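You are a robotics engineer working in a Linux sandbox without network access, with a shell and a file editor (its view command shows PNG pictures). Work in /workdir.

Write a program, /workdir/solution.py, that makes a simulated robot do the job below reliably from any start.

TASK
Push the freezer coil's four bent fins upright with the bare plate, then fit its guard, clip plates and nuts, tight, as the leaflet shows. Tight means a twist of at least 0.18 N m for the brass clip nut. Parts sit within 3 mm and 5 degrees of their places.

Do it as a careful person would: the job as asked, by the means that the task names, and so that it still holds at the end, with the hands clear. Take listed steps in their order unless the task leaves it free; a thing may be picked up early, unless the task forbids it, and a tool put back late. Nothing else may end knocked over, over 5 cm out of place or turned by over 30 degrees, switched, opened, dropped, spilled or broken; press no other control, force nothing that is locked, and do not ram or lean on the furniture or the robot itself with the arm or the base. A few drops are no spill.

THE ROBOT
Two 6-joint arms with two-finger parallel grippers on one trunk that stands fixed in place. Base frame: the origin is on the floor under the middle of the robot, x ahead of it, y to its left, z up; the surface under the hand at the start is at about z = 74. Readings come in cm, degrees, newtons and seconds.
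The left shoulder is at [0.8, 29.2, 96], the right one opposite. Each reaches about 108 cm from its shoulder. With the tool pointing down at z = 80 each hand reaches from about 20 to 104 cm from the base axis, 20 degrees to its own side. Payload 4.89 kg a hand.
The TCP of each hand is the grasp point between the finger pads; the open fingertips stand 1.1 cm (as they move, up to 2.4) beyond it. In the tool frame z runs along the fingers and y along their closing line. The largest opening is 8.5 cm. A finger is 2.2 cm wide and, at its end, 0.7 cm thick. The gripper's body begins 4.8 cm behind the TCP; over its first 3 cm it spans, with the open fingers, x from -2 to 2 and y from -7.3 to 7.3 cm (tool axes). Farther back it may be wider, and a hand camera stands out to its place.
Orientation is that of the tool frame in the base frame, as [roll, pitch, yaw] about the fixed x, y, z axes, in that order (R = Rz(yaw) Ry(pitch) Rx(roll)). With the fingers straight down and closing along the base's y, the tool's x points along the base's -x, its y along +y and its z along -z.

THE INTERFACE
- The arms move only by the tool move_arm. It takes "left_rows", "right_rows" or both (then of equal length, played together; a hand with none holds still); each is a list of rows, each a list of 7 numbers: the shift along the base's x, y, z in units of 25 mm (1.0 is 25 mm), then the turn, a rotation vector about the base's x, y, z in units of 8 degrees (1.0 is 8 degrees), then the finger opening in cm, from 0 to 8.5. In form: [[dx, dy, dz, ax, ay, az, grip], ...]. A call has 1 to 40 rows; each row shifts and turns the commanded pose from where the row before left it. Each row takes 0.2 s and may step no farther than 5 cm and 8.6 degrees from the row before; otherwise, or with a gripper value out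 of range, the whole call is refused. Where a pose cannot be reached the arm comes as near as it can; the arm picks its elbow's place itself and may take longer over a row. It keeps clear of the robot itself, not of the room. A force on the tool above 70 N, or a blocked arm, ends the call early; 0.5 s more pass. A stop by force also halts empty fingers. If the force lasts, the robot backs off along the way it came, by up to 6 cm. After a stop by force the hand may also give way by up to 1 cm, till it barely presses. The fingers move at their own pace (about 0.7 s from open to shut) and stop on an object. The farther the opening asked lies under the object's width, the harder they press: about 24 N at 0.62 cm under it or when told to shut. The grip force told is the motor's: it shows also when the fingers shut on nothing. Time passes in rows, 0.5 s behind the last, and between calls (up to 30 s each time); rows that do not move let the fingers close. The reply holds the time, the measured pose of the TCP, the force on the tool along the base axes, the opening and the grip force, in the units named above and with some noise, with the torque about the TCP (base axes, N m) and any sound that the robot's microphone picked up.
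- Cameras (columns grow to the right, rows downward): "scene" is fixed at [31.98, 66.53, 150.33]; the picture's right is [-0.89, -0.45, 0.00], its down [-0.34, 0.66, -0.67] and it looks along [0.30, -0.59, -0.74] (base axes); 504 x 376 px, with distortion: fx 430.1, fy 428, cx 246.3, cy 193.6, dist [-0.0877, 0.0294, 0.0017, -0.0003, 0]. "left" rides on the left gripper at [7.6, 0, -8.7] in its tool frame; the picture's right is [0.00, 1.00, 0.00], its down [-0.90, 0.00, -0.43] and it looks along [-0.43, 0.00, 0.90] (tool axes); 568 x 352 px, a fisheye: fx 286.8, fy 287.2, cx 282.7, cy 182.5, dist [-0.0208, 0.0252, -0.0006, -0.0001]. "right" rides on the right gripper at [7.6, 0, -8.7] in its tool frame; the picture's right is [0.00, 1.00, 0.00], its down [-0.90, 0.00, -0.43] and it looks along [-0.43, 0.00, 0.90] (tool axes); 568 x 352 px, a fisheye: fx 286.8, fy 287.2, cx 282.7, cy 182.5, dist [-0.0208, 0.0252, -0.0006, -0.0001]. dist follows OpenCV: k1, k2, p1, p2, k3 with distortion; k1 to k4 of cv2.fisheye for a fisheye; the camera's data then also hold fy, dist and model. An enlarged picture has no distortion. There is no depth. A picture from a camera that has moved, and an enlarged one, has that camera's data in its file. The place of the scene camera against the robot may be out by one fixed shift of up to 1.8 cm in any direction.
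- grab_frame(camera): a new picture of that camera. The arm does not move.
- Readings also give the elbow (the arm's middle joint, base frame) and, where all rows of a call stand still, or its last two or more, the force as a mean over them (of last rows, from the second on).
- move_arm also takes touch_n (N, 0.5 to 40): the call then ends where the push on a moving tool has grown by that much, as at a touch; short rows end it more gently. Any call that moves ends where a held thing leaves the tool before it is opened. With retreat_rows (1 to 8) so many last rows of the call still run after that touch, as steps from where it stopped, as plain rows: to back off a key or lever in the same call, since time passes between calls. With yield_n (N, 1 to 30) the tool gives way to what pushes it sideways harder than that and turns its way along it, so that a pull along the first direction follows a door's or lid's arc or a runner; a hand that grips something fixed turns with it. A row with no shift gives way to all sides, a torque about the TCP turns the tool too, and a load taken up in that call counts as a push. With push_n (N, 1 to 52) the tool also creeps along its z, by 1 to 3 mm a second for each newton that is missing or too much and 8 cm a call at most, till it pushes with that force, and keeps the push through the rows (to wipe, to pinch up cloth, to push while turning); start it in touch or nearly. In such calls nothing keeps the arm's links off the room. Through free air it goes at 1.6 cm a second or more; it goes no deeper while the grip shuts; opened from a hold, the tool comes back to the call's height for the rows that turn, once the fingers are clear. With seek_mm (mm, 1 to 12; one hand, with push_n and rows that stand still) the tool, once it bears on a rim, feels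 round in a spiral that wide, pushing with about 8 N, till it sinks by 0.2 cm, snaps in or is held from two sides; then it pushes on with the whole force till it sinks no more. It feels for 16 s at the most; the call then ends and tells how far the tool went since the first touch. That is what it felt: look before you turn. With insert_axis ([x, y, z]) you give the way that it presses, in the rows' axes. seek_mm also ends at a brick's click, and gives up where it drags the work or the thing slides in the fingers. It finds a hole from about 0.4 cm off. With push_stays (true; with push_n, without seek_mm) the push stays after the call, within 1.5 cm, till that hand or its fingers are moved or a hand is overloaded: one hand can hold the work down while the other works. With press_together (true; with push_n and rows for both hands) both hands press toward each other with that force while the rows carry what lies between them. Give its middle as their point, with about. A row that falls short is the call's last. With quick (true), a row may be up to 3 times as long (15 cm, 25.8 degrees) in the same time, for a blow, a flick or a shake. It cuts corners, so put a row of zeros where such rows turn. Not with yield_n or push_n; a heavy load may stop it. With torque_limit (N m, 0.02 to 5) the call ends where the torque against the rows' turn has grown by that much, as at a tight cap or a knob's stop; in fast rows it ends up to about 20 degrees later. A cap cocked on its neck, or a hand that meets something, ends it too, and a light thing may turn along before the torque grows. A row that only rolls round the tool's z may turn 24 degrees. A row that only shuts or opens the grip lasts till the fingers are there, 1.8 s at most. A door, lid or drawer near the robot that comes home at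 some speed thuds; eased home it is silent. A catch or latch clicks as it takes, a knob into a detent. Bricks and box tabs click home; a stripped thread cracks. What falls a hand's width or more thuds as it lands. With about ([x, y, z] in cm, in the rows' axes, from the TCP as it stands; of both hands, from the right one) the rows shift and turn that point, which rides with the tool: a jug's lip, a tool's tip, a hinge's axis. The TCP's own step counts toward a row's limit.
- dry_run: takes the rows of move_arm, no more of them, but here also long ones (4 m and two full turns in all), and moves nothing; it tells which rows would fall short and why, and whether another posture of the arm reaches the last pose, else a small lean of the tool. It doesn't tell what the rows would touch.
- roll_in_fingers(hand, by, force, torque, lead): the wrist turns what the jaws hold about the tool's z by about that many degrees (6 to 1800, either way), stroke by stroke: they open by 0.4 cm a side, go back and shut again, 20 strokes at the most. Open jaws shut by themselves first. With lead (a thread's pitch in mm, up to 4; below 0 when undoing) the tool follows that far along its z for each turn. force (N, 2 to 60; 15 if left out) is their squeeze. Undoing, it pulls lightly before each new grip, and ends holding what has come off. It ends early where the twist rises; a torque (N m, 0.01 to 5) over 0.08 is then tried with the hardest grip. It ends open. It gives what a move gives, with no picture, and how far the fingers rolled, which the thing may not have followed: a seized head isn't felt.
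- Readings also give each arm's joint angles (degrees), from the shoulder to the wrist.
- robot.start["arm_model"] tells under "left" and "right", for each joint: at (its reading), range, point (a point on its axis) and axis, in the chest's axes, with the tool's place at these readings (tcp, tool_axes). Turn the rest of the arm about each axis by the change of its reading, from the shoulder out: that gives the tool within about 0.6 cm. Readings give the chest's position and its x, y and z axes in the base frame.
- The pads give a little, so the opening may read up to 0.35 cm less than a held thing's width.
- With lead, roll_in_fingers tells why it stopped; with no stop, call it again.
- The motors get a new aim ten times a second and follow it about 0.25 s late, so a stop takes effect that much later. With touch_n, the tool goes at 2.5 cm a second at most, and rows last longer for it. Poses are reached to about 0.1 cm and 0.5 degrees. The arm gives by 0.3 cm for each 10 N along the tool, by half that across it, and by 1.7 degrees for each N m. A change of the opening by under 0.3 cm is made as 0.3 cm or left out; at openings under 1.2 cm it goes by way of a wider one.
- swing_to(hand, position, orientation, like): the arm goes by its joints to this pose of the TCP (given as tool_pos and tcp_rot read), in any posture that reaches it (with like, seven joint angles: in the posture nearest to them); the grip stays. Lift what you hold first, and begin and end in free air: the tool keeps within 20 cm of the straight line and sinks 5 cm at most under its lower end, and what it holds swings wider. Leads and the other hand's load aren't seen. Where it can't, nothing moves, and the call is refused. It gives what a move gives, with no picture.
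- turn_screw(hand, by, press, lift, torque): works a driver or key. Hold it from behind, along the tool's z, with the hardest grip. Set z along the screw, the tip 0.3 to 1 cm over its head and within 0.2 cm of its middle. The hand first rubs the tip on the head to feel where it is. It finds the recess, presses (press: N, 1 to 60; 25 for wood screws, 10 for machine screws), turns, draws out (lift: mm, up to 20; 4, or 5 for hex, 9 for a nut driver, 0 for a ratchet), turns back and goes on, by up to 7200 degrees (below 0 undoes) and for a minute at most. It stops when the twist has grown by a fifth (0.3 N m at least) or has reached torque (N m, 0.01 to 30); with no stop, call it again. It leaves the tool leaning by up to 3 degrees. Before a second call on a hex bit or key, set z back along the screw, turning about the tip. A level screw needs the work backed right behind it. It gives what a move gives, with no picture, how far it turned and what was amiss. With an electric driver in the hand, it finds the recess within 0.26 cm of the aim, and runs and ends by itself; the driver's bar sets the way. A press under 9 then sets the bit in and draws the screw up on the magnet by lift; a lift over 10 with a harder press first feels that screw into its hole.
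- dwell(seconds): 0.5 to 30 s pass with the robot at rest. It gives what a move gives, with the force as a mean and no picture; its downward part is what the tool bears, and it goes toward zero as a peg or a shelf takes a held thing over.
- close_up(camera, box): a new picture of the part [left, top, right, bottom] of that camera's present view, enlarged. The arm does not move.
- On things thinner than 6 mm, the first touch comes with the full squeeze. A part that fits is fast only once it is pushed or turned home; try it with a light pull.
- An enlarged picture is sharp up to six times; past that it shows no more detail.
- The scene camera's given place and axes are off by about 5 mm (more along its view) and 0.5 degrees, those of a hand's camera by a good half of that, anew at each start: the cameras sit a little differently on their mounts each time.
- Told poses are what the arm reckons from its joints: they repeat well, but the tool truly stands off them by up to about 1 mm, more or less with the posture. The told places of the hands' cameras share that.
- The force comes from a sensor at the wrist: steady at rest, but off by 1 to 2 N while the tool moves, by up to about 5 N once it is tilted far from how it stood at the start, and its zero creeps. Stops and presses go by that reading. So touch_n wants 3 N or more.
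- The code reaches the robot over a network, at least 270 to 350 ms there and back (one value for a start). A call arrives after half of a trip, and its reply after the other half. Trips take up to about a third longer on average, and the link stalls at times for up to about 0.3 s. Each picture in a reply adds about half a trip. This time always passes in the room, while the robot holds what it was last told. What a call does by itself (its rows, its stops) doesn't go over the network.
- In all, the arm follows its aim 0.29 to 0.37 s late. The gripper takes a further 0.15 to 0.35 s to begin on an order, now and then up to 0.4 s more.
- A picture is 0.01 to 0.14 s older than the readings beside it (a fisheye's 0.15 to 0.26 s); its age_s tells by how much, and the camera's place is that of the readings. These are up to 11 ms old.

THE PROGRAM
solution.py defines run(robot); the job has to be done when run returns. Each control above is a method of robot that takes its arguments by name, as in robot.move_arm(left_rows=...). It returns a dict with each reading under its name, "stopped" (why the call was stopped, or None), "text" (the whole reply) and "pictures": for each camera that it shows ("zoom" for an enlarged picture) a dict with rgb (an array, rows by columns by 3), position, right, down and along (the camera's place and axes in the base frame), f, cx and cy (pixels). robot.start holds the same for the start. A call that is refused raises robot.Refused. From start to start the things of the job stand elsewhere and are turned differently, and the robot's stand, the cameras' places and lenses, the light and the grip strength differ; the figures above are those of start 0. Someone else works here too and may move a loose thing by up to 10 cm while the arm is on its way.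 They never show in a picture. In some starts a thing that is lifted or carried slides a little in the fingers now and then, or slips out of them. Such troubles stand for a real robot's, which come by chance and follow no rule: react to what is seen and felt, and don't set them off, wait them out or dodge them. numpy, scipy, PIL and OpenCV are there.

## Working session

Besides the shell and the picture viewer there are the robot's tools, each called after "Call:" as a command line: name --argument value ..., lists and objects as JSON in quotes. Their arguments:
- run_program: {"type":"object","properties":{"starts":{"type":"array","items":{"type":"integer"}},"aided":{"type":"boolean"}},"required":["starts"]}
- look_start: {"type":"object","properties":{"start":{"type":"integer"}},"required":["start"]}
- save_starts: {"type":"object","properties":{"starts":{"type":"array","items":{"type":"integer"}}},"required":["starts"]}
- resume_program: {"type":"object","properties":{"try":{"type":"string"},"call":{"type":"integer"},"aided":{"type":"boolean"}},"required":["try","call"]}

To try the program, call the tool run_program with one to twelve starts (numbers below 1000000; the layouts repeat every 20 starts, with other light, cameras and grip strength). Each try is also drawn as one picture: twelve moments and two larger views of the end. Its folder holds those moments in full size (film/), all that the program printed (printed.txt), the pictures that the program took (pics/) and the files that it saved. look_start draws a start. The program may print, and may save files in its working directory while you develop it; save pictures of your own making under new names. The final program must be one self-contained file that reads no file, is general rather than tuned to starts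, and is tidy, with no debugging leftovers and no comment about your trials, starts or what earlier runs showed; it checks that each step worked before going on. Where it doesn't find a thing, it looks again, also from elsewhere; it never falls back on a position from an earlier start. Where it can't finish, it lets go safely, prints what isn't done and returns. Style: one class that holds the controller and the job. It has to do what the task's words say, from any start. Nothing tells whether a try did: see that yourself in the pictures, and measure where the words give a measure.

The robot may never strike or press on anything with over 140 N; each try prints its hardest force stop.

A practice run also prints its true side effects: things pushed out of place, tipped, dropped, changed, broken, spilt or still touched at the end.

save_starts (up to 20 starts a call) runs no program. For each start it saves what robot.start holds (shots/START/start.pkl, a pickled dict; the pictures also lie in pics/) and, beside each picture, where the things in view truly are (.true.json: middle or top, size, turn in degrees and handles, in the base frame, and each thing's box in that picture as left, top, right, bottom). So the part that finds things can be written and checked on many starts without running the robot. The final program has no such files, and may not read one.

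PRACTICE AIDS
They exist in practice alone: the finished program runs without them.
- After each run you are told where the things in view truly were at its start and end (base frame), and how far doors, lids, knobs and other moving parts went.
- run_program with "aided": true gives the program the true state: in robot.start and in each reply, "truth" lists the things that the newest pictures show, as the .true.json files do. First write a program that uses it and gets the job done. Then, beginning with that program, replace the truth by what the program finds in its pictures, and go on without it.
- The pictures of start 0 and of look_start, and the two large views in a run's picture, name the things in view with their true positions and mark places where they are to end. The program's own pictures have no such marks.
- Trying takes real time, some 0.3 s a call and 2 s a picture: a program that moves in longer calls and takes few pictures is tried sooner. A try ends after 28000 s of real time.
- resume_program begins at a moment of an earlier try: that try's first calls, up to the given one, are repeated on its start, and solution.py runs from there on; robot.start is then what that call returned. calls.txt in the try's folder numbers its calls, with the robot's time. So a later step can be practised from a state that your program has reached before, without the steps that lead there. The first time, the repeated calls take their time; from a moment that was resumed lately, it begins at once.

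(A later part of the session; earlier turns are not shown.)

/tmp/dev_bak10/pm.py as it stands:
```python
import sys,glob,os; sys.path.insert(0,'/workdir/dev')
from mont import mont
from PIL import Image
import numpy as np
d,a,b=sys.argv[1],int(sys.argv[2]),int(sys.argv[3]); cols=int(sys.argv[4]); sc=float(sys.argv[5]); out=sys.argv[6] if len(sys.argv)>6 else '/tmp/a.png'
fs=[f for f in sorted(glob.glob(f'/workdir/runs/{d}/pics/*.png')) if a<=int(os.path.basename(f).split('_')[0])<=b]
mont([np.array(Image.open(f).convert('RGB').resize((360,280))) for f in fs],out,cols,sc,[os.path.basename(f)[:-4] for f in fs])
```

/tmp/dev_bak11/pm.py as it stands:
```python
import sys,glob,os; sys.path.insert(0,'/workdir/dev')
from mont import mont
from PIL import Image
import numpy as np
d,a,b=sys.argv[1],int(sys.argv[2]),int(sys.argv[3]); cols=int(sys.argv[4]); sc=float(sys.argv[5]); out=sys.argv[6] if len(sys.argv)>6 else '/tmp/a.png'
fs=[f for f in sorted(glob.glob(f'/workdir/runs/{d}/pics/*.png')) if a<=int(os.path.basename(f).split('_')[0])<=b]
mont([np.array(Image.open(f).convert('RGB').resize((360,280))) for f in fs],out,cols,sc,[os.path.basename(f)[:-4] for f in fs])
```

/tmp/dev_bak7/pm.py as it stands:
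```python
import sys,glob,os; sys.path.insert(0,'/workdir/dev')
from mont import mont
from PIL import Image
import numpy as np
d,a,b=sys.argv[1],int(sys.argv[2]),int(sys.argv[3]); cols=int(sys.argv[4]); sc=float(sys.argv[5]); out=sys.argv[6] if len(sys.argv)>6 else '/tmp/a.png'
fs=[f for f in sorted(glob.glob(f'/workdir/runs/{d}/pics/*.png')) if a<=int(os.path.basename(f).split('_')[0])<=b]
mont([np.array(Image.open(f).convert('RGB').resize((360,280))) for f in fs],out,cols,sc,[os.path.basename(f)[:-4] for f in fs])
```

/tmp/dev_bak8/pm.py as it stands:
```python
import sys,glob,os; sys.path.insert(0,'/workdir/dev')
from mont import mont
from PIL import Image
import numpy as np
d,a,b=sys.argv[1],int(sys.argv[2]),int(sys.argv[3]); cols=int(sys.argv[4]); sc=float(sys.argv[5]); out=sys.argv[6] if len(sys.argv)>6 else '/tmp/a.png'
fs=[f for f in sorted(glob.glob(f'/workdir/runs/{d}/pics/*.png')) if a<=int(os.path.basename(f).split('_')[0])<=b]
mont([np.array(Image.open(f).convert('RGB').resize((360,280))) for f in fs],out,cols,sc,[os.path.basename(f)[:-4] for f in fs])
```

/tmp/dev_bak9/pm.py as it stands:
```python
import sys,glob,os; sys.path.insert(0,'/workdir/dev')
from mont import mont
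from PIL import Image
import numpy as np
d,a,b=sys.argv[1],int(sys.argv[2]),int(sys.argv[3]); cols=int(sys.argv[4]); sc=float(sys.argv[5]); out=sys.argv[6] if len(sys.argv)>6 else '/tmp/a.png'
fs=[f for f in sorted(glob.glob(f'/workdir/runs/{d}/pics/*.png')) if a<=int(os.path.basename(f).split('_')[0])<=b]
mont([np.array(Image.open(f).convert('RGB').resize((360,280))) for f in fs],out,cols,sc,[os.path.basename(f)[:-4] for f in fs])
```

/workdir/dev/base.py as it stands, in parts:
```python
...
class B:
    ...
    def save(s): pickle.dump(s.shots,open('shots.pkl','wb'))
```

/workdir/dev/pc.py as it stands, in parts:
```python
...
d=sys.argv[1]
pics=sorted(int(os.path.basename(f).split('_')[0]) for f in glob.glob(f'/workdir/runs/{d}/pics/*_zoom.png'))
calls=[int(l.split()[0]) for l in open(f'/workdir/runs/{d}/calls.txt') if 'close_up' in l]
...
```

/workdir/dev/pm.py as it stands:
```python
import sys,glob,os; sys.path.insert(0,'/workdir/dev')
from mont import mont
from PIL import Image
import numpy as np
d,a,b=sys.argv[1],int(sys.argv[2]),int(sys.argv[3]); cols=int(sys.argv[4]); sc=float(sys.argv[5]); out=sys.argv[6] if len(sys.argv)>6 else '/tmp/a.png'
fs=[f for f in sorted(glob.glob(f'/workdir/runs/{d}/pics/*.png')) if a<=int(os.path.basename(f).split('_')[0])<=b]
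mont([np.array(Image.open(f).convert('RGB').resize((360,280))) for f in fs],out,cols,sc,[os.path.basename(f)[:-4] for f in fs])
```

Call:
run_program --starts '[700,701,702,703,704,705,706,707,708,709]'

```text
start 700: the program ran to its end; ended at 1290 s after 396 calls; force stops 0; side effects: none; picture: runs/057_start700/film.png
truly, at the start (base frame, cm): wire guard middle [72.1, 32.7, 76.2], turned -97.0 degrees; padded clip plate middle [65.1, -24.5, 78.0], turned -9.0 degrees; padded clip plate middle [63.7, -33.3, 78.0], turned -9.0 degrees; brass clip nut middle [74.4, -32.6, 74.8], turned -55.0 degrees; brass clip nut middle [49.6, -12.2, 75.7], turned -172.0 degrees; standing bare plate middle [49.4, -30.7, 82.1], turned 81.0 degrees; first bent freezer fin middle [61.9, 2.6, 80.7], turned to 22.0 degrees (shut 0.0, open 33.0); third bent freezer fin middle [62.1, -3.9, 80.7], turned to 22.0 degrees (shut 0.0, open 33.0); folded work shirt middle [56.8, -59.5, 76.9], turned -98.0 degrees; folded work shirt middle [58.6, -59.2, 74.9], turned -100.0 degrees; second bent freezer fin middle [70.0, -2.1, 80.7], turned to 22.0 degrees (shut 0.0, open 33.0); freezer coil middle [65.6, -2.7, 78.9], turned -99.0 degrees; fourth bent freezer fin middle [68.2, -8.6, 80.7], turned to 22.0 degrees (shut 0.0, open 33.0); green kit board middle [63.1, -2.4, 76.2], turned -99.0 degrees
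truly, at the end (base frame, cm): wire guard middle [65.5, -2.7, 83.2], turned 81.0 degrees; padded clip plate middle [64.4, 10.0, 82.2], turned -9.0 degrees; padded clip plate middle [60.5, -14.5, 82.2], turned -8.0 degrees; brass clip nut middle [57.6, -14.0, 82.9], turned -64.0 degrees; brass clip nut middle [61.5, 10.5, 82.9], turned 157.0 degrees; standing bare plate middle [49.5, -30.7, 82.1], turned 81.0 degrees; folded work shirt middle [56.8, -59.5, 76.9], turned -98.0 degrees; folded work shirt middle [58.6, -59.2, 74.9], turned -100.0 degrees
truly, parts that move: first bent freezer fin turns from 0 (shut) to 33 (open) degrees: 22 at the start, 0.2 to 22 on the way, 0.2 at the end; third bent freezer fin turns from 0 (shut) to 33 (open) degrees: 22 at the start, -0.8 to 22 on the way, -0.8 at the end; second bent freezer fin turns from 0 (shut) to 33 (open) degrees: 22 at the start, 0.1 to 22 on the way, 0.1 at the end; fourth bent freezer fin turns from 0 (shut) to 33 (open) degrees: 22 at the start, -0.7 to 22 on the way, -0.7 at the end
The job is done.

start 701: the program ran to its end; ended at 1371 s after 447 calls; force stops 0; side effects: none; picture: runs/057_start701/film.png
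truly, at the start (base frame, cm): wire guard middle [65.0, 36.2, 76.2], turned -155.0 degrees; padded clip plate middle [75.4, -18.7, 78.0], turned 10.0 degrees; padded clip plate middle [76.9, -27.6, 78.0], turned 10.0 degrees; brass clip nut middle [83.5, -31.1, 75.7], turned 137.0 degrees; brass clip nut middle [58.0, -26.4, 75.7], turned 5.0 degrees; standing bare plate middle [62.6, -29.8, 82.1], turned 100.0 degrees; first bent freezer fin middle [63.5, 5.8, 80.7], turned to 22.0 degrees (shut 0.0, open 33.0); third bent freezer fin middle [65.8, -0.3, 80.7], turned to 22.0 degrees (shut 0.0, open 33.0); folded work shirt middle [79.0, -54.5, 76.9], turned -79.0 degrees; second bent freezer fin middle [72.7, 4.0, 80.7], turned to 22.0 degrees (shut 0.0, open 33.0); folded work shirt middle [80.6, -53.7, 74.9], turned -81.0 degrees; freezer coil middle [68.7, 2.0, 78.9], turned -80.0 degrees; fourth bent freezer fin middle [73.1, -2.6, 80.7], turned to 22.0 degrees (shut 0.0, open 33.0); green kit board middle [66.2, 1.5, 76.2], turned -80.0 degrees
truly, at the end (base frame, cm): wire guard middle [68.7, 1.9, 83.2], turned 100.0 degrees; padded clip plate middle [63.4, 13.5, 82.2], turned 9.0 degrees; padded clip plate middle [67.7, -10.9, 82.2], turned 9.0 degrees; brass clip nut middle [64.8, -11.4, 82.9], turned 136.0 degrees; brass clip nut middle [60.5, 13.0, 82.9], turned -102.0 degrees; standing bare plate middle [62.6, -29.7, 82.1], turned 100.0 degrees
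truly, parts that move: first bent freezer fin turns from 0 (shut) to 33 (open) degrees: 22 at the start, -0.5 to 22 on the way, -0.5 at the end; third bent freezer fin turns from 0 (shut) to 33 (open) degrees: 22 at the start, -0.3 to 22 on the way, -0.3 at the end; second bent freezer fin turns from 0 (shut) to 33 (open) degrees: 22 at the start, -0.1 to 22 on the way, -0.1 at the end; fourth bent freezer fin turns from 0 (shut) to 33 (open) degrees: 22 at the start, 0 to 22 on the way, -0 at the end
Mishap: the fingers missed the nut.
The job is done.

start 702: the program ran to its end; ended at 1246 s after 408 calls; force stops 0; side effects: none; picture: runs/057_start702/film.png
truly, at the start (base frame, cm): wire guard middle [68.2, 34.1, 76.2], turned -139.0 degrees; padded clip plate middle [70.1, -21.6, 78.0], turned -4.0 degrees; padded clip plate middle [69.5, -30.6, 78.0], turned -4.0 degrees; brass clip nut middle [51.2, -15.5, 75.7], turned 126.0 degrees; brass clip nut middle [59.4, -25.3, 75.7], turned 160.0 degrees; standing bare plate middle [55.0, -29.2, 82.1], turned 86.0 degrees; first bent freezer fin middle [64.7, 5.0, 80.7], turned to 22.0 degrees (shut 0.0, open 33.0); third bent freezer fin middle [65.4, -1.4, 80.7], turned to 22.0 degrees (shut 0.0, open 33.0); second bent freezer fin middle [73.1, 1.0, 80.7], turned to 22.0 degrees (shut 0.0, open 33.0); freezer coil middle [68.8, 0.0, 78.9], turned -94.0 degrees; folded work shirt middle [64.8, -57.2, 76.9], turned -93.0 degrees; fourth bent freezer fin middle [71.9, -5.5, 80.7], turned to 22.0 degrees (shut 0.0, open 33.0); folded work shirt middle [66.5, -56.9, 74.9], turned -96.0 degrees; green kit board middle [66.3, 0.2, 76.2], turned -94.0 degrees; freezer coil leaflet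 middle [93.7, 9.3, 87.3], turned -95.0 degrees
truly, at the end (base frame, cm): wire guard middle [68.7, 0.1, 83.2], turned 86.0 degrees; padded clip plate middle [66.6, 12.6, 82.2], turned -4.0 degrees; padded clip plate middle [64.7, -12.1, 82.2], turned -4.0 degrees; brass clip nut middle [63.6, 12.8, 82.9], turned 87.0 degrees; brass clip nut middle [61.7, -11.9, 82.9], turned 56.0 degrees; standing bare plate middle [55.1, -29.2, 82.1], turned 86.0 degrees; folded work shirt middle [64.8, -57.2, 76.9], turned -93.0 degrees; folded work shirt middle [66.5, -56.9, 74.9], turned -96.0 degrees
truly, parts that move: first bent freezer fin turns from 0 (shut) to 33 (open) degrees: 22 at the start, 0 to 22 on the way, 0 at the end; third bent freezer fin turns from 0 (shut) to 33 (open) degrees: 22 at the start, -1.1 to 22 on the way, -1.1 at the end; second bent freezer fin turns from 0 (shut) to 33 (open) degrees: 22 at the start, 1.4 to 22 on the way, 1.4 at the end; fourth bent freezer fin turns from 0 (shut) to 33 (open) degrees: 22 at the start, -0.1 to 22 on the way, -0.1 at the end
Mishap: the fingers missed the nut.
The job is done.

start 703: the program ran to its end; ended at 1284 s after 424 calls; force stops 0; side effects: none; picture: runs/057_start703/film.png
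truly, at the start (base frame, cm): wire guard middle [70.3, 33.4, 76.2], turned 82.0 degrees; padded clip plate middle [76.3, -21.5, 78.0], turned 4.0 degrees; padded clip plate middle [76.8, -30.5, 78.0], turned 4.0 degrees; brass clip nut middle [68.4, -26.9, 75.7], turned -3.0 degrees; brass clip nut middle [61.6, -34.8, 75.7], turned 48.0 degrees; first bent freezer fin middle [67.2, 4.2, 80.7], turned to 22.0 degrees (shut 0.0, open 33.0); standing bare plate middle [62.3, -31.1, 82.1], turned 94.0 degrees; third bent freezer fin middle [68.8, -2.1, 80.7], turned to 22.0 degrees (shut 0.0, open 33.0); second bent freezer fin middle [76.1, 1.3, 80.7], turned to 22.0 degrees (shut 0.0, open 33.0); freezer coil middle [71.9, -0.2, 78.9], turned -86.0 degrees; fourth bent freezer fin middle [75.8, -5.3, 80.7], turned to 22.0 degrees (shut 0.0, open 33.0); green kit board middle [69.4, -0.4, 76.2], turned -86.0 degrees; folded work shirt middle [75.9, -57.5, 76.9], turned -85.0 degrees; folded work shirt middle [77.6, -56.9, 74.9], turned -88.0 degrees
truly, at the end (base frame, cm): wire guard middle [71.9, -0.3, 83.2], turned -86.0 degrees; padded clip plate middle [68.0, 11.8, 82.2], turned 3.0 degrees; padded clip plate middle [69.5, -12.9, 82.2], turned 4.0 degrees; brass clip nut middle [65.0, 11.7, 82.9], turned -3.0 degrees; brass clip nut middle [66.6, -13.1, 82.9], turned 36.0 degrees; standing bare plate middle [62.4, -31.1, 82.1], turned 94.0 degrees
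truly, parts that move: first bent freezer fin turns from 0 (shut) to 33 (open) degrees: 22 at the start, 0.1 to 22 on the way, 0.1 at the end; third bent freezer fin turns from 0 (shut) to 33 (open) degrees: 22 at the start, 0 to 22 on the way, -0 at the end; second bent freezer fin turns from 0 (shut) to 33 (open) degrees: 22 at the start, 0.2 to 22 on the way, 0.2 at the end; fourth bent freezer fin turns from 0 (shut) to 33 (open) degrees: 22 at the start, 0.1 to 22 on the way, 0.1 at the end
Mishap: the fingers missed the nut.
The job is done.

start 704: the program ran to its end; ended at 1637 s after 514 calls; force stops 0; side effects: none; picture: runs/057_start704/film.png
truly, at the start (base frame, cm): wire guard middle [48.1, 23.8, 76.2], turned -1.0 degrees; padded clip plate middle [53.0, -24.3, 78.0], turned -1.0 degrees; padded clip plate middle [52.9, -33.3, 78.0], turned -1.0 degrees; brass clip nut middle [58.2, -37.3, 75.7], turned -171.0 degrees; brass clip nut middle [35.2, -15.9, 75.7], turned -40.0 degrees; standing bare plate middle [38.4, -32.8, 82.1], turned 89.0 degrees; second bent freezer fin middle [54.5, -1.5, 80.7], turned to 22.0 degrees (shut 0.0, open 33.0); first bent freezer fin middle [45.9, 1.9, 80.7], turned to 22.0 degrees (shut 0.0, open 33.0); folded work shirt middle [49.9, -60.2, 76.9], turned -89.0 degrees; third bent freezer fin middle [47.0, -4.5, 80.7], turned to 22.0 degrees (shut 0.0, open 33.0); folded work shirt middle [51.6, -59.7, 74.9], turned -92.0 degrees; fourth bent freezer fin middle [53.8, -8.2, 80.7], turned to 22.0 degrees (shut 0.0, open 33.0); freezer coil middle [50.3, -2.8, 78.9], turned -91.0 degrees; freezer coil leaflet middle [75.8, 1.7, 87.3], turned -89.0 degrees; green kit board middle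 [47.8, -2.8, 76.2], turned -91.0 degrees
truly, at the end (base frame, cm): wire guard middle [50.2, -2.8, 83.2], turned -91.0 degrees; padded clip plate middle [47.2, 9.6, 82.2], turned -1.0 degrees; padded clip plate middle [47.1, -15.2, 82.2], turned -1.0 degrees; brass clip nut middle [44.0, -15.1, 82.9], turned -39.0 degrees; brass clip nut middle [44.3, 9.7, 82.9], turned -74.0 degrees; standing bare plate middle [38.3, -32.8, 82.1], turned 89.0 degrees; folded work shirt middle [49.9, -60.2, 76.9], turned -89.0 degrees; folded work shirt middle [51.6, -59.7, 74.9], turned -92.0 degrees; short return bend middle [64.0, 50.7, 76.7], turned -91.0 degrees; short return bend middle [64.1, 58.3, 76.7], turned -91.0 degrees; short return bend middle [69.5, 50.7, 76.7], turned -91.0 degrees
truly, parts that move: second bent freezer fin turns from 0 (shut) to 33 (open) degrees: 22 at the start, -0.2 to 22 on the way, -0.2 at the end; first bent freezer fin turns from 0 (shut) to 33 (open) degrees: 22 at the start, -0.2 to 22 on the way, -0.2 at the end; third bent freezer fin turns from 0 (shut) to 33 (open) degrees: 22 at the start, 0.1 to 22 on the way, 0.1 at the end; fourth bent freezer fin turns from 0 (shut) to 33 (open) degrees: 22 at the start, -0.1 to 22 on the way, -0.1 at the end
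Mishap: a part slipped out of the fingers.
The job is done.

start 705: the program ran to its end; ended at 1275 s after 403 calls; force stops 0; side effects: none; picture: runs/057_start705/film.png
truly, at the start (base frame, cm): wire guard middle [57.8, 27.5, 76.2], turned -7.0 degrees; padded clip plate middle [57.3, -20.9, 78.0], turned -7.0 degrees; padded clip plate middle [56.2, -29.9, 78.0], turned -7.0 degrees; brass clip nut middle [39.7, 6.1, 75.2], turned 72.0 degrees; brass clip nut middle [39.3, -22.6, 75.7], turned -117.0 degrees; standing bare plate middle [41.8, -27.8, 82.1], turned 83.0 degrees; first bent freezer fin middle [53.2, 6.0, 80.7], turned to 22.0 degrees (shut 0.0, open 33.0); second bent freezer fin middle [61.4, 1.5, 80.7], turned to 22.0 degrees (shut 0.0, open 33.0); third bent freezer fin middle [53.6, -0.5, 80.7], turned to 22.0 degrees (shut 0.0, open 33.0); freezer coil middle [57.0, 0.8, 78.9], turned -97.0 degrees; fourth bent freezer fin middle [59.9, -4.9, 80.7], turned to 22.0 degrees (shut 0.0, open 33.0); folded work shirt middle [50.2, -56.2, 76.9], turned -96.0 degrees; folded work shirt middle [52.0, -55.9, 74.9], turned -98.0 degrees; green kit board middle [54.5, 1.1, 76.2], turned -97.0 degrees; freezer coil leaflet middle [84.5, -0.2, 87.3], turned -95.0 degrees
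truly, at the end (base frame, cm): wire guard middle [56.9, 0.8, 83.2], turned -97.0 degrees; padded clip plate middle [55.3, 13.4, 82.2], turned -8.0 degrees; padded clip plate middle [52.2, -11.2, 82.2], turned -7.0 degrees; brass clip nut middle [52.4, 13.8, 82.9], turned 57.0 degrees; brass clip nut middle [49.3, -10.8, 82.9], turned 164.0 degrees; standing bare plate middle [41.9, -27.8, 82.1], turned 83.0 degrees; folded work shirt middle [50.2, -56.2, 76.9], turned -96.0 degrees; folded work shirt middle [52.0, -55.9, 74.9], turned -98.0 degrees
truly, parts that move: first bent freezer fin turns from 0 (shut) to 33 (open) degrees: 22 at the start, 0 to 22 on the way, 0 at the end; second bent freezer fin turns from 0 (shut) to 33 (open) degrees: 22 at the start, 0 to 22 on the way, 0 at the end; third bent freezer fin turns from 0 (shut) to 33 (open) degrees: 22 at the start, 0 to 22 on the way, 0 at the end; fourth bent freezer fin turns from 0 (shut) to 33 (open) degrees: 22 at the start, -0.3 to 22 on the way, -0.3 at the end
The job is done.

start 706: the program ran to its end; ended at 1547 s after 563 calls; force stops 0; side effects: none; picture: runs/057_start706/film.png
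truly, at the start (base frame, cm): wire guard middle [51.2, 27.9, 76.2], turned 12.0 degrees; padded clip plate middle [66.4, -18.1, 78.0], turned 12.0 degrees; padded clip plate middle [68.2, -26.9, 78.0], turned 12.0 degrees; brass clip nut middle [70.4, -22.4, 75.7], turned 13.0 degrees; brass clip nut middle [78.6, -27.2, 75.0], turned -130.0 degrees; first bent freezer fin middle [53.8, 6.0, 80.7], turned to 22.0 degrees (shut 0.0, open 33.0); second bent freezer fin middle [63.0, 4.5, 80.7], turned to 22.0 degrees (shut 0.0, open 33.0); third bent freezer fin middle [56.2, 0.0, 80.7], turned to 22.0 degrees (shut 0.0, open 33.0); fourth bent freezer fin middle [63.6, -2.1, 80.7], turned to 22.0 degrees (shut 0.0, open 33.0); freezer coil middle [59.1, 2.3, 78.9], turned -78.0 degrees; green kit board middle [56.6, 1.8, 76.2], turned -78.0 degrees; folded work shirt middle [71.1, -53.8, 76.9], turned -77.0 degrees; standing bare plate middle [53.9, -29.6, 82.1], turned 102.0 degrees; folded work shirt middle [72.6, -52.9, 74.9], turned -80.0 degrees; freezer coil leaflet middle [84.8, 3.4, 87.3], turned -84.0 degrees
truly, at the end (base frame, cm): wire guard middle [59.0, 2.4, 83.2], turned -78.0 degrees; padded clip plate middle [53.4, 13.8, 82.2], turned 12.0 degrees; padded clip plate middle [58.4, -10.5, 82.2], turned 12.0 degrees; brass clip nut middle [55.6, -11.1, 82.9], turned 42.0 degrees; brass clip nut middle [50.5, 13.2, 82.9], turned -155.0 degrees; standing bare plate middle [54.0, -29.5, 82.1], turned 102.0 degrees; short return bend middle [60.9, 57.6, 76.7], turned -78.0 degrees; short return bend middle [59.4, 65.0, 76.7], turned -78.0 degrees; short return bend middle [66.3, 58.7, 76.7], turned -78.0 degrees; short return bend middle [64.8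, 66.1, 76.7], turned -78.0 degrees
truly, parts that move: first bent freezer fin turns from 0 (shut) to 33 (open) degrees: 22 at the start, 0 to 22 on the way, -0 at the end; second bent freezer fin turns from 0 (shut) to 33 (open) degrees: 22 at the start, 0 to 22 on the way, 0 at the end; third bent freezer fin turns from 0 (shut) to 33 (open) degrees: 22 at the start, -0.8 to 22 on the way, -0.8 at the end; fourth bent freezer fin turns from 0 (shut) to 33 (open) degrees: 22 at the start, -0.9 to 22 on the way, -0.9 at the end
Mishap: a part slipped out of the fingers.
The job is done.

start 707: the program ran to its end; ended at 1443 s after 434 calls; force stops 0; side effects: none; picture: runs/057_start707/film.png
truly, at the start (base frame, cm): wire guard middle [43.3, 54.4, 76.2], turned 7.0 degrees; padded clip plate middle [51.3, -0.1, 78.0], turned 9.0 degrees; padded clip plate middle [52.6, -9.0, 78.0], turned 9.0 degrees; brass clip nut middle [33.9, -7.1, 75.7], turned 84.0 degrees; brass clip nut middle [28.0, 4.3, 75.3], turned 102.0 degrees; second bent freezer fin middle [49.0, 22.6, 80.7], turned to 22.0 degrees (shut 0.0, open 33.0); standing bare plate middle [38.3, -10.9, 82.1], turned 99.0 degrees; first bent freezer fin middle [39.9, 24.6, 80.7], turned to 22.0 degrees (shut 0.0, open 33.0); freezer coil leaflet middle [73.2, 20.9, 87.3], turned -78.0 degrees; freezer coil middle [45.0, 20.7, 78.9], turned -81.0 degrees; fourth bent freezer fin middle [49.4, 16.0, 80.7], turned to 22.0 degrees (shut 0.0, open 33.0); third bent freezer fin middle [42.1, 18.5, 80.7], turned to 22.0 degrees (shut 0.0, open 33.0); green kit board middle [42.6, 20.3, 76.2], turned -81.0 degrees; short return bend middle [49.7, 75.7, 76.7], turned -81.0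 degrees; short return bend middle [55.2, 76.5, 76.7], turned -81.0 degrees; folded work shirt middle [54.1, -36.0, 76.9], turned -80.0 degrees
truly, at the end (base frame, cm): wire guard middle [45.0, 20.7, 83.2], turned -81.0 degrees; padded clip plate middle [40.0, 32.5, 82.2], turned 8.0 degrees; padded clip plate middle [43.7, 7.9, 82.2], turned 8.0 degrees; brass clip nut middle [40.8, 7.5, 82.9], turned 12.0 degrees; brass clip nut middle [37.1, 32.0, 82.9], turned -164.0 degrees; standing bare plate middle [38.3, -10.9, 82.1], turned 99.0 degrees; short return bend middle [49.7, 75.7, 76.7], turned -81.0 degrees; folded work shirt middle [54.1, -36.0, 76.9], turned -80.0 degrees; short return bend middle [48.6, 83.2, 76.7], turned -81.0 degrees; short return bend middle [55.2, 76.5, 76.7], turned -81.0 degrees; folded work shirt middle [55.7, -35.3, 74.9], turned -83.0 degrees; short return bend middle [54.0, 84.1, 76.7], turned -81.0 degrees; tall crossover bend middle [60.0, 81.1, 77.6], turned -81.0 degrees; collared gas stub middle [65.9, 79.0, 77.4], turned 99.0 degrees; necked liquid stub middle [65.0, 84.9, 77.1], turned 99.0 degrees
truly, parts that move: second bent freezer fin turns from 0 (shut) to 33 (open) degrees: 22 at the start, -0.2 to 22 on the way, -0.2 at the end; first bent freezer fin turns from 0 (shut) to 33 (open) degrees: 22 at the start, 1.2 to 22 on the way, 1.2 at the end; fourth bent freezer fin turns from 0 (shut) to 33 (open) degrees: 22 at the start, 1.4 to 22 on the way, 1.4 at the end; third bent freezer fin turns from 0 (shut) to 33 (open) degrees: 22 at the start, 0 to 22 on the way, -0 at the end
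The job is done.

start 708: the program ran to its end; ended at 1276 s after 418 calls; force stops 0; side effects: none; picture: runs/057_start708/film.png
truly, at the start (base frame, cm): wire guard middle [80.6, 28.1, 76.2], turned -13.0 degrees; padded clip plate middle [74.9, -20.0, 78.0], turned -13.0 degrees; padded clip plate middle [72.8, -28.7, 78.0], turned -13.0 degrees; brass clip nut middle [69.9, -32.6, 75.7], turned -153.0 degrees; brass clip nut middle [58.5, -8.8, 75.7], turned 50.0 degrees; standing bare plate middle [58.8, -25.1, 82.1], turned 77.0 degrees; first bent freezer fin middle [73.7, 7.2, 80.7], turned to 22.0 degrees (shut 0.0, open 33.0); third bent freezer fin middle [73.4, 0.7, 80.7], turned to 22.0 degrees (shut 0.0, open 33.0); freezer coil middle [76.9, 1.6, 78.9], turned -103.0 degrees; second bent freezer fin middle [81.4, 1.9, 80.7], turned to 22.0 degrees (shut 0.0, open 33.0); green kit board middle [74.5, 2.2, 76.2], turned -103.0 degrees; folded work shirt middle [64.0, -54.3, 76.9], turned -102.0 degrees
truly, at the end (base frame, cm): wire guard middle [77.0, 1.7, 83.2], turned -103.0 degrees; padded clip plate middle [76.6, 14.4, 82.2], turned -13.0 degrees; padded clip plate middle [71.0, -9.7, 82.2], turned -14.0 degrees; brass clip nut middle [68.1, -9.1, 82.9], turned 164.0 degrees; brass clip nut middle [73.8, 15.1, 82.9], turned 7.0 degrees; standing bare plate middle [58.8, -25.1, 82.1], turned 77.0 degrees; folded work shirt middle [64.0, -54.3, 76.9], turned -102.0 degrees; folded work shirt middle [65.8, -54.2, 74.9], turned -105.0 degrees
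truly, parts that move: first bent freezer fin turns from 0 (shut) to 33 (open) degrees: 22 at the start, -0.7 to 22 on the way, -0.7 at the end; third bent freezer fin turns from 0 (shut) to 33 (open) degrees: 22 at the start, 0.2 to 22 on the way, 0.2 at the end; second bent freezer fin turns from 0 (shut) to 33 (open) degrees: 22 at the start, -0.6 to 22 on the way, -0.6 at the end; fourth bent freezer fin turns from 0 (shut) to 33 (open) degrees: 22 at the start, 2.2 to 22 on the way, 2.2 at the end
The job is done.

start 709: the program ran to its end; ended at 1189 s after 385 calls; force stops 0; side effects: none; picture: runs/057_start709/film.png
truly, at the start (base frame, cm): wire guard middle [61.0, 30.6, 76.2], turned 88.0 degrees; padded clip plate middle [63.1, -24.6, 78.0], turned -6.0 degrees; padded clip plate middle [62.1, -33.6, 78.0], turned -6.0 degrees; brass clip nut middle [45.5, -3.8, 75.7], turned 101.0 degrees; brass clip nut middle [48.6, 1.4, 75.7], turned 7.0 degrees; standing bare plate middle [47.8, -31.7, 82.1], turned 84.0 degrees; fourth bent freezer fin middle [65.4, -8.6, 80.7], turned to 22.0 degrees (shut 0.0, open 33.0); third bent freezer fin middle [59.0, -4.3, 80.7], turned to 22.0 degrees (shut 0.0, open 33.0); first bent freezer fin middle [58.5, 2.2, 80.7], turned to 22.0 degrees (shut 0.0, open 33.0); second bent freezer fin middle [66.8, -2.1, 80.7], turned to 22.0 degrees (shut 0.0, open 33.0); freezer coil middle [62.4, -2.9, 78.9], turned -96.0 degrees; green kit board middle [60.0, -2.7, 76.2], turned -96.0 degrees; folded work shirt middle [56.6, -60.0, 76.9], turned -95.0 degrees; folded work shirt middle [58.4, -59.7, 74.9], turned -98.0 degrees; freezer coil leaflet middle [90.4, 2.4, 87.3], turned -106.0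 degrees; short return bend middle [81.1, 49.1, 76.7], turned -96.0 degrees
truly, at the end (base frame, cm): wire guard middle [62.3, -2.9, 83.2], turned -96.0 degrees; padded clip plate middle [60.7, 9.7, 82.2], turned -7.0 degrees; padded clip plate middle [57.9, -14.9, 82.2], turned -6.0 degrees; brass clip nut middle [55.0, -14.6, 82.9], turned 58.0 degrees; brass clip nut middle [57.7, 10.0, 82.9], turned -13.0 degrees; standing bare plate middle [47.8, -31.7, 82.1], turned 84.0 degrees; folded work shirt middle [56.6, -60.0, 76.9], turned -95.0 degrees; folded work shirt middle [58.4, -59.7, 74.9], turned -98.0 degrees
truly, parts that move: fourth bent freezer fin turns from 0 (shut) to 33 (open) degrees: 22 at the start, 0 to 22 on the way, 0 at the end; third bent freezer fin turns from 0 (shut) to 33 (open) degrees: 22 at the start, 0 to 22 on the way, 0 at the end; first bent freezer fin turns from 0 (shut) to 33 (open) degrees: 22 at the start, 0.1 to 22 on the way, 0.1 at the end; second bent freezer fin turns from 0 (shut) to 33 (open) degrees: 22 at the start, 0.3 to 22 on the way, 0.3 at the end
The job is done.
```

```bash
cd /workdir; cat dev/p7_nuts.py; for s in 701 702 703; do ls runs/057_start$s/pics/*.png | xargs -n1 basename | sed 's/_zoom.png//' | tr '\n' ' '; echo; done
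```

```text
    # ---- Finding nuts

    def measure_cast(self, view):
        """Learns the camera's colour cast from what is nearly grey in a picture."""
        colours = view["rgb"][::4, ::4].reshape(-1, 3)
        tints = np.log(colours[(colours.min(1) > 40) & (colours.max(1) < 220)] + 10)
        tints -= tints[:, 1:2]
        for spread in (0.2, 0.15, 0.1, 0.07):
            near = norm(tints - self.cast, axis=1) < spread
            if near.any():
                self.cast = np.median(tints[near], 0)

    def brass_patches(self, view, plane, half, cell, level):
        """The rims of the brass-coloured patches of about a nut's size, as points on a plane."""
        def disc(size):
            return cv2.getStructuringElement(cv2.MORPH_ELLIPSE, (int(size / cell) | 1,) * 2)

        def rims(mask):
            return cv2.findContours(mask, cv2.RETR_EXTERNAL, cv2.CHAIN_APPROX_NONE)[0]

        image, valid = self.plan_view(view, plane, (half, half), cell)
        image = cv2.GaussianBlur(image, (0, 0), 0.8)
        red, green, blue = (np.log(image + 10) - self.cast).transpose(2, 0, 1)
        brass = green - blue - np.maximum(1.4 * (red - green), 0.55 * (green - red)) > level
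        _, labels, stats, _ = cv2.connectedComponentsWithStats(np.uint8((image[..., 1] > 200) & (red < green + 0.12)))
        glare = (stats[labels, cv2.CC_STAT_AREA] * cell ** 2 < 7) & (labels > 0)
        mask = cv2.morphologyEx(np.uint8((brass | glare) & valid), cv2.MORPH_CLOSE, disc(0.1))
        cv2.drawContours(mask, rims(mask), -1, 1, cv2.FILLED)
        patches = []
        for rim in rims(cv2.morphologyEx(mask, cv2.MORPH_OPEN, disc(0.45))):
            sides = np.array(cv2.minAreaRect(rim)[1]) * cell
            left, top, width, height = cv2.boundingRect(rim)
            if 1.2 < sides.min() and 2 < sides.max() < 5 and brass[top:top + height, left:left + width].mean() > 0.04:
                patches.append(carry(plane, np.c_[rim[:, 0] * cell - half, np.zeros(len(rim))]))
        return patches

    def poses_from_rims(self, views, rims):
        """Poses of a nut that may explain its rims in some pictures, with a credit where the rims leave no doubt."""
        ways = np.array(ring(1, 0, 36))[1:, :2].T
        middle = np.vstack(rims).mean(0)
        extents = [(self.project(view, rim)[0] @ ways).max(0) for view, rim in zip(views, rims)]
        pixels = [self.project(view, middle)[1] / view["f"] for view in views]

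        def misses(step, start):
            hull = carry(start @ nudge(np.r_[step, 0]), NUT_HULL)
            return np.concatenate([((self.project(view, hull)[0] @ ways).max(0) - extent) * pixel
                                   for view, extent, pixel in zip(views, extents, pixels)])

        def solve(start):
            answer = least_squares(misses, np.zeros(5), loss="soft_l1", f_scale=0.03, x_scale=[1, 1, 1, 40, 40],
                                   max_nfev=25, args=(start,))
            return start @ nudge(np.r_[answer.x, 0]), abs(answer.fun).mean()

        nut, miss = min((solve(frame(*middle, yaw, pitch)) for yaw in (0, 90, 180, 270) for pitch in (20, 70, 120)),
                        key=lambda answer: answer[1])
        flipped, flipped_miss = solve(nut @ frame(roll=180))
        if flipped_miss < miss + 0.015:
            return [(nut, 0), (flipped, 0), (frame(*nut[:3, 3]), 0)]
        return [(nut, 0.2 * (miss < 0.085)), (frame(*nut[:3, 3]), 0)]

    def fit_nut_end(self, views, nut):
        """Fits the end of a nut that faces the cameras. A nut that nearly stands is taken to stand."""
        facing = [(inv(nut) @ view["camera"])[2, 3] for view in views]
        side = np.sign(max(facing, key=abs))
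        views = [view for view, height in zip(views, facing) if side * height > 4] or views
        model = NUT.outline if side > 0 else NUT_BACK
        nut, share = self.fit(views, model, nut, (0.2, 0.2, 0.2, 5, 5, 0.01), (0.3, 0.2, 0.1))
        if tilt_of(nut) < 5:
            return self.fit(views, model, frame(*nut[:3, 3]), (0.1, 0.1, 0.1, 0.01, 0.01, 0.01), (0.1,))
        return nut, share

    def nut_in(self, views, spot):
        """The pose of the nut that two pictures show near a spot, or None."""
        found = [(None, 0.6)]
        for level in (0.16, 0.25, 0.35):
            patches = [self.brass_patches(view, frame(*spot), 4.0, 0.03, level) for view in views]
            if all(patches) and max(share for _, share in found) < 0.9:
                rims = [min(rims, key=lambda rim: norm(rim.mean(0) - spot)) for rims in patches]
                for guess, credit in self.poses_from_rims(views, rims):
                    nut, share = self.fit_nut_end(views, guess)
                    found.append((nut, share + credit))
        return max(found, key=lambda answer: answer[1])[0]

    def measure_nut(self, spot):
        """Looks at a spot from its free sides till two pictures show a nut there. Returns its pose, or None."""
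        def cost(yaw):
            pose = self.within_reach("right", self.view_pose(spot, 29, yaw_of(self.coil["right"]) + yaw, 6, 24))
            sight = np.linspace(spot, carry(pose, CAMERA), 20)[2:]
            return self.awkwardness("right", pose, NUT.opening) + 2 * self.overlap("right", sight, 1.5)

        yaws, views = sorted(range(-150, 151, 15), key=cost), []
        while yaws and (len(views) < 2 or cost(yaws[0]) < 3):
            views.append(self.visit("right", spot + np.array(rectangle(3.2, 3.2)), 29, yaws[0], 6, 24, 90))
            yaws = [yaw for yaw in yaws if abs(wrap(yaw - yaws[0])) >= 75]
            for earlier in views[:-1]:
                nut = self.nut_in([earlier, views[-1]], spot)
                if nut is not None:
                    return nut
        return None

    def find_nut(self, taken):
        """The pose of a nut that is not on one of the taken studs. Glare may hide it from one side."""
        coil = self.coil["right"]
        self.set_grip("right", NUT.opening)
        for (yaw, ahead), (x, y) in product(((0, 8), (90, 25), (-90, 25)), self.lost + NUT.lookouts):
            view = self.visit("right", carry(coil @ frame(x, y, -6), rectangle(14, 14)), 34, yaw, 0, ahead, 95)
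            self.measure_cast(view)
            for z in (BOARD_TOP + 1, 1.2):
                for rim in self.brass_patches(view, coil @ frame(x, y, z), 18, 0.08, 0.28):
                    spot = rim.mean(0)
                    place = carry(inv(coil), spot)
                    on_coil = (abs(place[:2]) < (11, 15.5)).all()
                    fitted = any(norm((place - stud[:3, 3])[:2]) < 2 for stud in taken)
                    if on_coil == (z > 0) and place[0] > -23 and not fitted:
                        nut = self.measure_nut(spot)
                        if nut is not None:
                            return nut
        raise Unfinished("no loose nut was found")

    # ---- Fitting nuts

    def nut_grasps(self, nut):
        """For each lean against a nut's axis, the cost and the tool pose of the easiest grasp."""
        grasps = {}
        for lean in range(-170, 181, 10):
            poses = [nut @ frame(yaw=spin) @ nut_hold(lean) for spin in range(0, 360, 10)]
            costs = [self.awkwardness("right", pose, NUT.opening) if pose[2, 2] < -0.3 else np.inf for pose in poses]
            grasps[lean] = min(costs), poses[np.argmin(costs)]
        return grasps

    def plan_nut(self, nut):
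        """How to grip a nut, and where to set it down next if it cannot go straight to a stud."""
        def next_stage(grasps):
            plans = [(cost + ends[lean][0] + later, grasp, ends[lean][1])
                     for ends, later in stages for lean, (cost, grasp) in grasps.items()]
            return min(plans, key=lambda plan: plan[0])

        grasps, stages = self.nut_grasps(nut), []
        for rest in NUT_RESTS:
            ends = self.nut_grasps(self.coil["right"] @ rest)
            stages.append((ends, 1.5 + (next_stage(ends)[0] if stages else 0)))
        cost, grasp, release = next_stage(grasps)
        if tilt_of(nut) < 1 and grasps[0][0] < cost:
            (cost, grasp), release = grasps[0], None
        self.log("plan", round(cost, 2), np.array([s[1] for s in stages]), "tilt", round(tilt_of(nut)), "at", (inv(self.coil["right"]) @ nut)[:3, 3], nut[:3, 2], "grasp", grasp[:3, 2], release is not None and (release[:3, 2], round(tilt_of(release @ inv(grasp) @ nut))))
        return grasp, release

    def take_nut(self, taken):
        """Picks up a nut along its axis; one that lies awkwardly is first turned upright on a clip plate's pad."""
        nut = self.find_nut(taken)
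        for _ in range(6):
            grasp, release = self.plan_nut(nut)
            self.approach("right", grasp, 4, NUT.opening, 88.5)
            self.pick(NUT, nut, grasp)
            if release is None:
                return
            spot = (release @ self.held)[:3, 3]
            self.travel("right", frame(z=1.2) @ release, 88.5)
            self.move("right", frame(z=-0.4) @ release, 1.0, touch_n=3.5)
            self.release("right", NUT.opening)
            nut = self.measure_nut(spot)
            if nut is None:
                raise Unfinished("a nut did not stay where it was set down")
        raise Unfinished("a nut could not be stood upright")

    def start_nut(self, seat):
        """Sets the held nut on the tip of a stud."""
        def over(height):
            tool = seat @ frame(z=height) @ DOWN
            return frame(*carry(seat, (0, 0, height)) - (tool @ self.held)[:3, 3]) @ tool

        self.travel("right", over(1.8), 88.5)
        for height in (1.8, 1.4):
            self.sight_held()
            self.go("right", over(height), 4)
        short = self.lower("right", over(0.6), 0.6)
        self.log("nut short", short)

    def nut_height(self, seat, guess):
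        """How high above its seat the right camera sees a nut on a stud, or None."""
        expected = seat @ frame(z=guess)
        view = self.look("right", corners(expected, NUT.outline))
        nut, share = self.fit([view], NUT.outline, expected, (0.03, 0.03, 0.5, 1, 1, 0.01), (0.5, 0.25, 0.1))
        return (inv(seat) @ nut)[2, 3] if share > 0.5 else None

    def visit_stud(self, number):
        """Goes over a stud. Returns its nut's seat, and how high above that a nut is seen, if any."""
        seat = self.coil["right"] @ STUDS[number] @ NUT_SEAT
        self.set_grip("right", NUT.opening)
        self.travel("right", seat @ frame(z=6) @ DOWN)
        return seat, self.nut_height(seat, 0.3)

    def roll_nut(self, seat, height, turns, torque):
        """Screws a nut on or back. Returns its new height, and whether the twist rose to the torque."""
        self.state = self.robot.roll_in_fingers(hand="right", by=360 * turns, lead=turns / abs(turns), torque=torque)
        firm = "twist" in (self.state["stopped"] or "")
        self.aim["right"], self.grip["right"] = self.tool("right"), self.opening("right")
        self.release("right", NUT.opening, 0)
        height = self.nut_height(seat, max(0, height - 0.08 * turns))
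        if height is None:
            raise Unfinished("the nut came off its stud")
        self.go("right", seat @ frame(z=height + 1.75) @ DOWN, 3)
        self.log("nut height", height, firm)
        return height, firm

    def fit_nut(self, number):
        self.check_coil("right")
        seat, height = self.visit_stud(number)
        if height is None:
            self.take_nut(STUDS[:number])
            self.start_nut(seat)
            height = 0.6
        else:
            self.lower("right", seat @ frame(z=height + 1.75) @ DOWN, 0, 2.5)
        for torque in NUT_TORQUES:
            height, firm = self.roll_nut(seat, height, 3, torque)
            if firm and height < NUT_GAP:
                self.tight.add(number)
                break
            if firm:
                height, _ = self.roll_nut(seat, height, -1, 2 * torque)
        self.release("right", NUT.opening)

    def nut_tight(self, number):
        height = self.visit_stud(number)[1] if number in self.tight else None
        return height is not None and height < NUT_GAP

000_left.png 000_right.png 000_scene.png 006 007 011 015 017 021 025 029 033 041 044 047 051 055 059 063 068 073 087 095 096 110 111 125 126 139 148 149 156 165 166 179 180 193 194 200 204 218 223 228 231 234 236 239 246 250 252 260 265 268 271 274 277 283 291 293 300 304 307 309 311 314 321 328 330 338 341 345 348 350 353 355 366 370 373 377 379 388 390 397 403 408 412 415 418 422 424 426 429 431 440 442 449 455 461 465 468 473 478 482 488 494 496 499 501 
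000_left.png 000_right.png 000_scene.png 006 007 011 015 017 021 025 027 031 038 042 044 048 052 056 060 065 070 084 092 093 107 108 122 123 136 137 151 152 158 162 177 181 188 191 195 197 201 207 212 214 221 228 231 235 237 240 247 254 256 264 267 270 272 274 278 284 292 294 301 304 308 312 315 317 327 329 336 342 347 352 355 358 361 363 366 368 379 383 386 389 391 401 403 410 416 421 424 427 433 439 443 448 453 455 459 461 
000_left.png 000_right.png 000_scene.png 006 007 011 015 017 021 025 027 031 040 044 046 050 054 058 062 067 072 086 094 095 109 110 124 125 138 139 152 153 159 163 178 182 188 191 194 196 199 206 210 213 220 226 229 232 234 238 244 252 254 261 264 268 270 273 276 283 290 292 300 303 307 310 312 315 318 327 329 336 342 347 351 354 357 360 362 365 367 378 382 385 388 390 405 407 416 418 426 432 437 440 443 448 454 458 463 468 471 474 476 
```

```bash
cd /workdir; python3 dev/pm.py 057_start701 366 468 8 0.55 /tmp/a.png; python3 dev/pm.py 057_start702 379 443 8 0.55 /tmp/b.png; python3 dev/pm.py 057_start703 378 448 8 0.55 /tmp/c.png; python3 -c "
from PIL import Image
ims=[Image.open(f'/tmp/{k}.png') for k in 'abc']
W=max(i.width for i in ims);H=sum(i.height+10 for i in ims)
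o=Image.new('RGB',(W,H),'white');y=0
for i in ims: o.paste(i,(0,y)); y+=i.height+10
o.save('/tmp/d.png'); print(o.size)"
```

```text
(1584, 1262)
```

View /tmp/d.png

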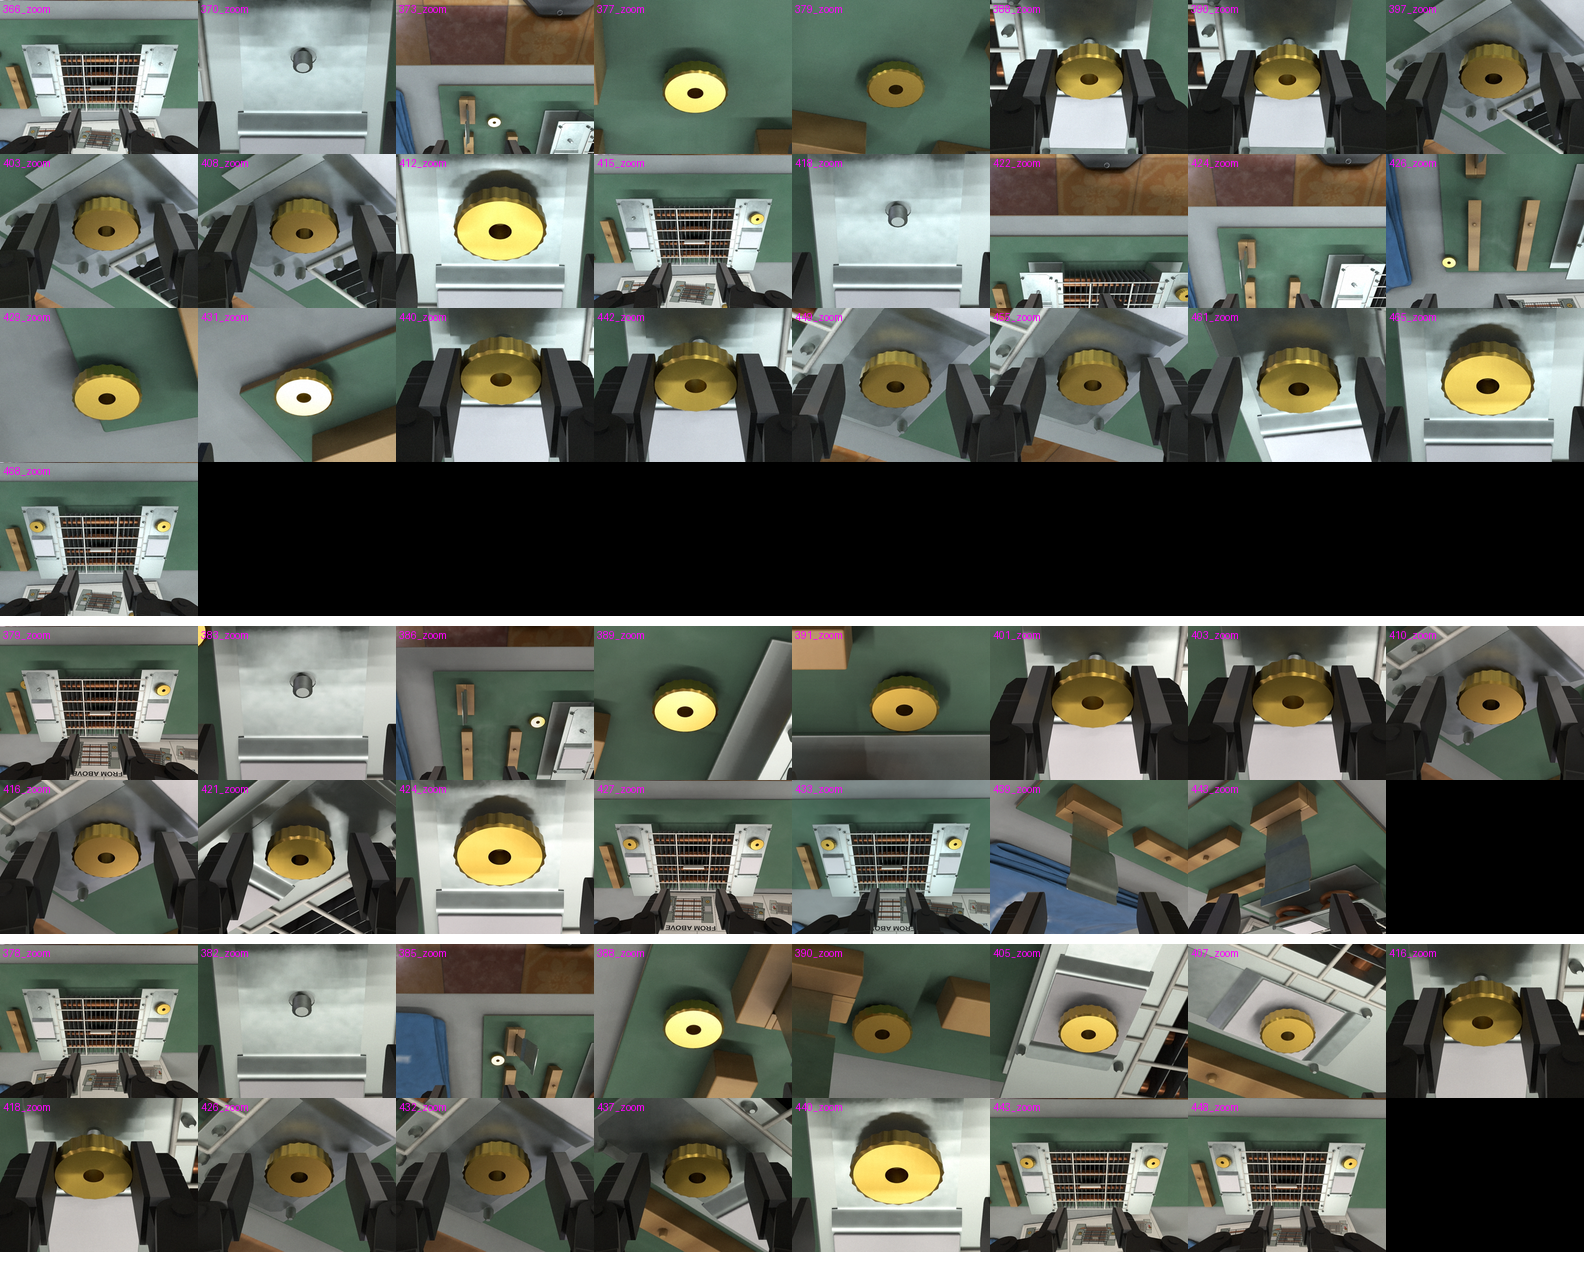

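```bash
cd /workdir; python3 dev/pm.py 057_start701 348 379 9 0.5 /tmp/a.png; python3 dev/pm.py 057_start702 270 317 9 0.5 /tmp/b.png; python3 dev/pm.py 057_start703 268 318 9 0.5 /tmp/c.png; python3 -c "
from PIL import Image
ims=[Image.open(f'/tmp/{k}.png') for k in 'abc']
W=max(i.width for i in ims);H=sum(i.height+10 for i in ims)
o=Image.new('RGB',(W,H),'white');y=0
for i in ims: o.paste(i,(0,y)); y+=i.height+10
o.save('/tmp/d.png'); print(o.size)"; python3 dev/pm.py 057_start702 301 368 9 0.5 /tmp/b.png; python3 dev/pm.py 057_start703 300 367 9 0.5 /tmp/c.png;  python3 -c "
from PIL import Image
ims=[Image.open(f'/tmp/{k}.png') for k in 'abc']
W=max(i.width for i in ims);H=sum(i.height+10 for i in ims)
o=Image.new('RGB',(W,H),'white');y=0
for i in ims: o.paste(i,(0,y)); y+=i.height+10
o.save('/tmp/e.png'); print(o.size)"
```

```text
(1620, 730)
(1620, 870)
```

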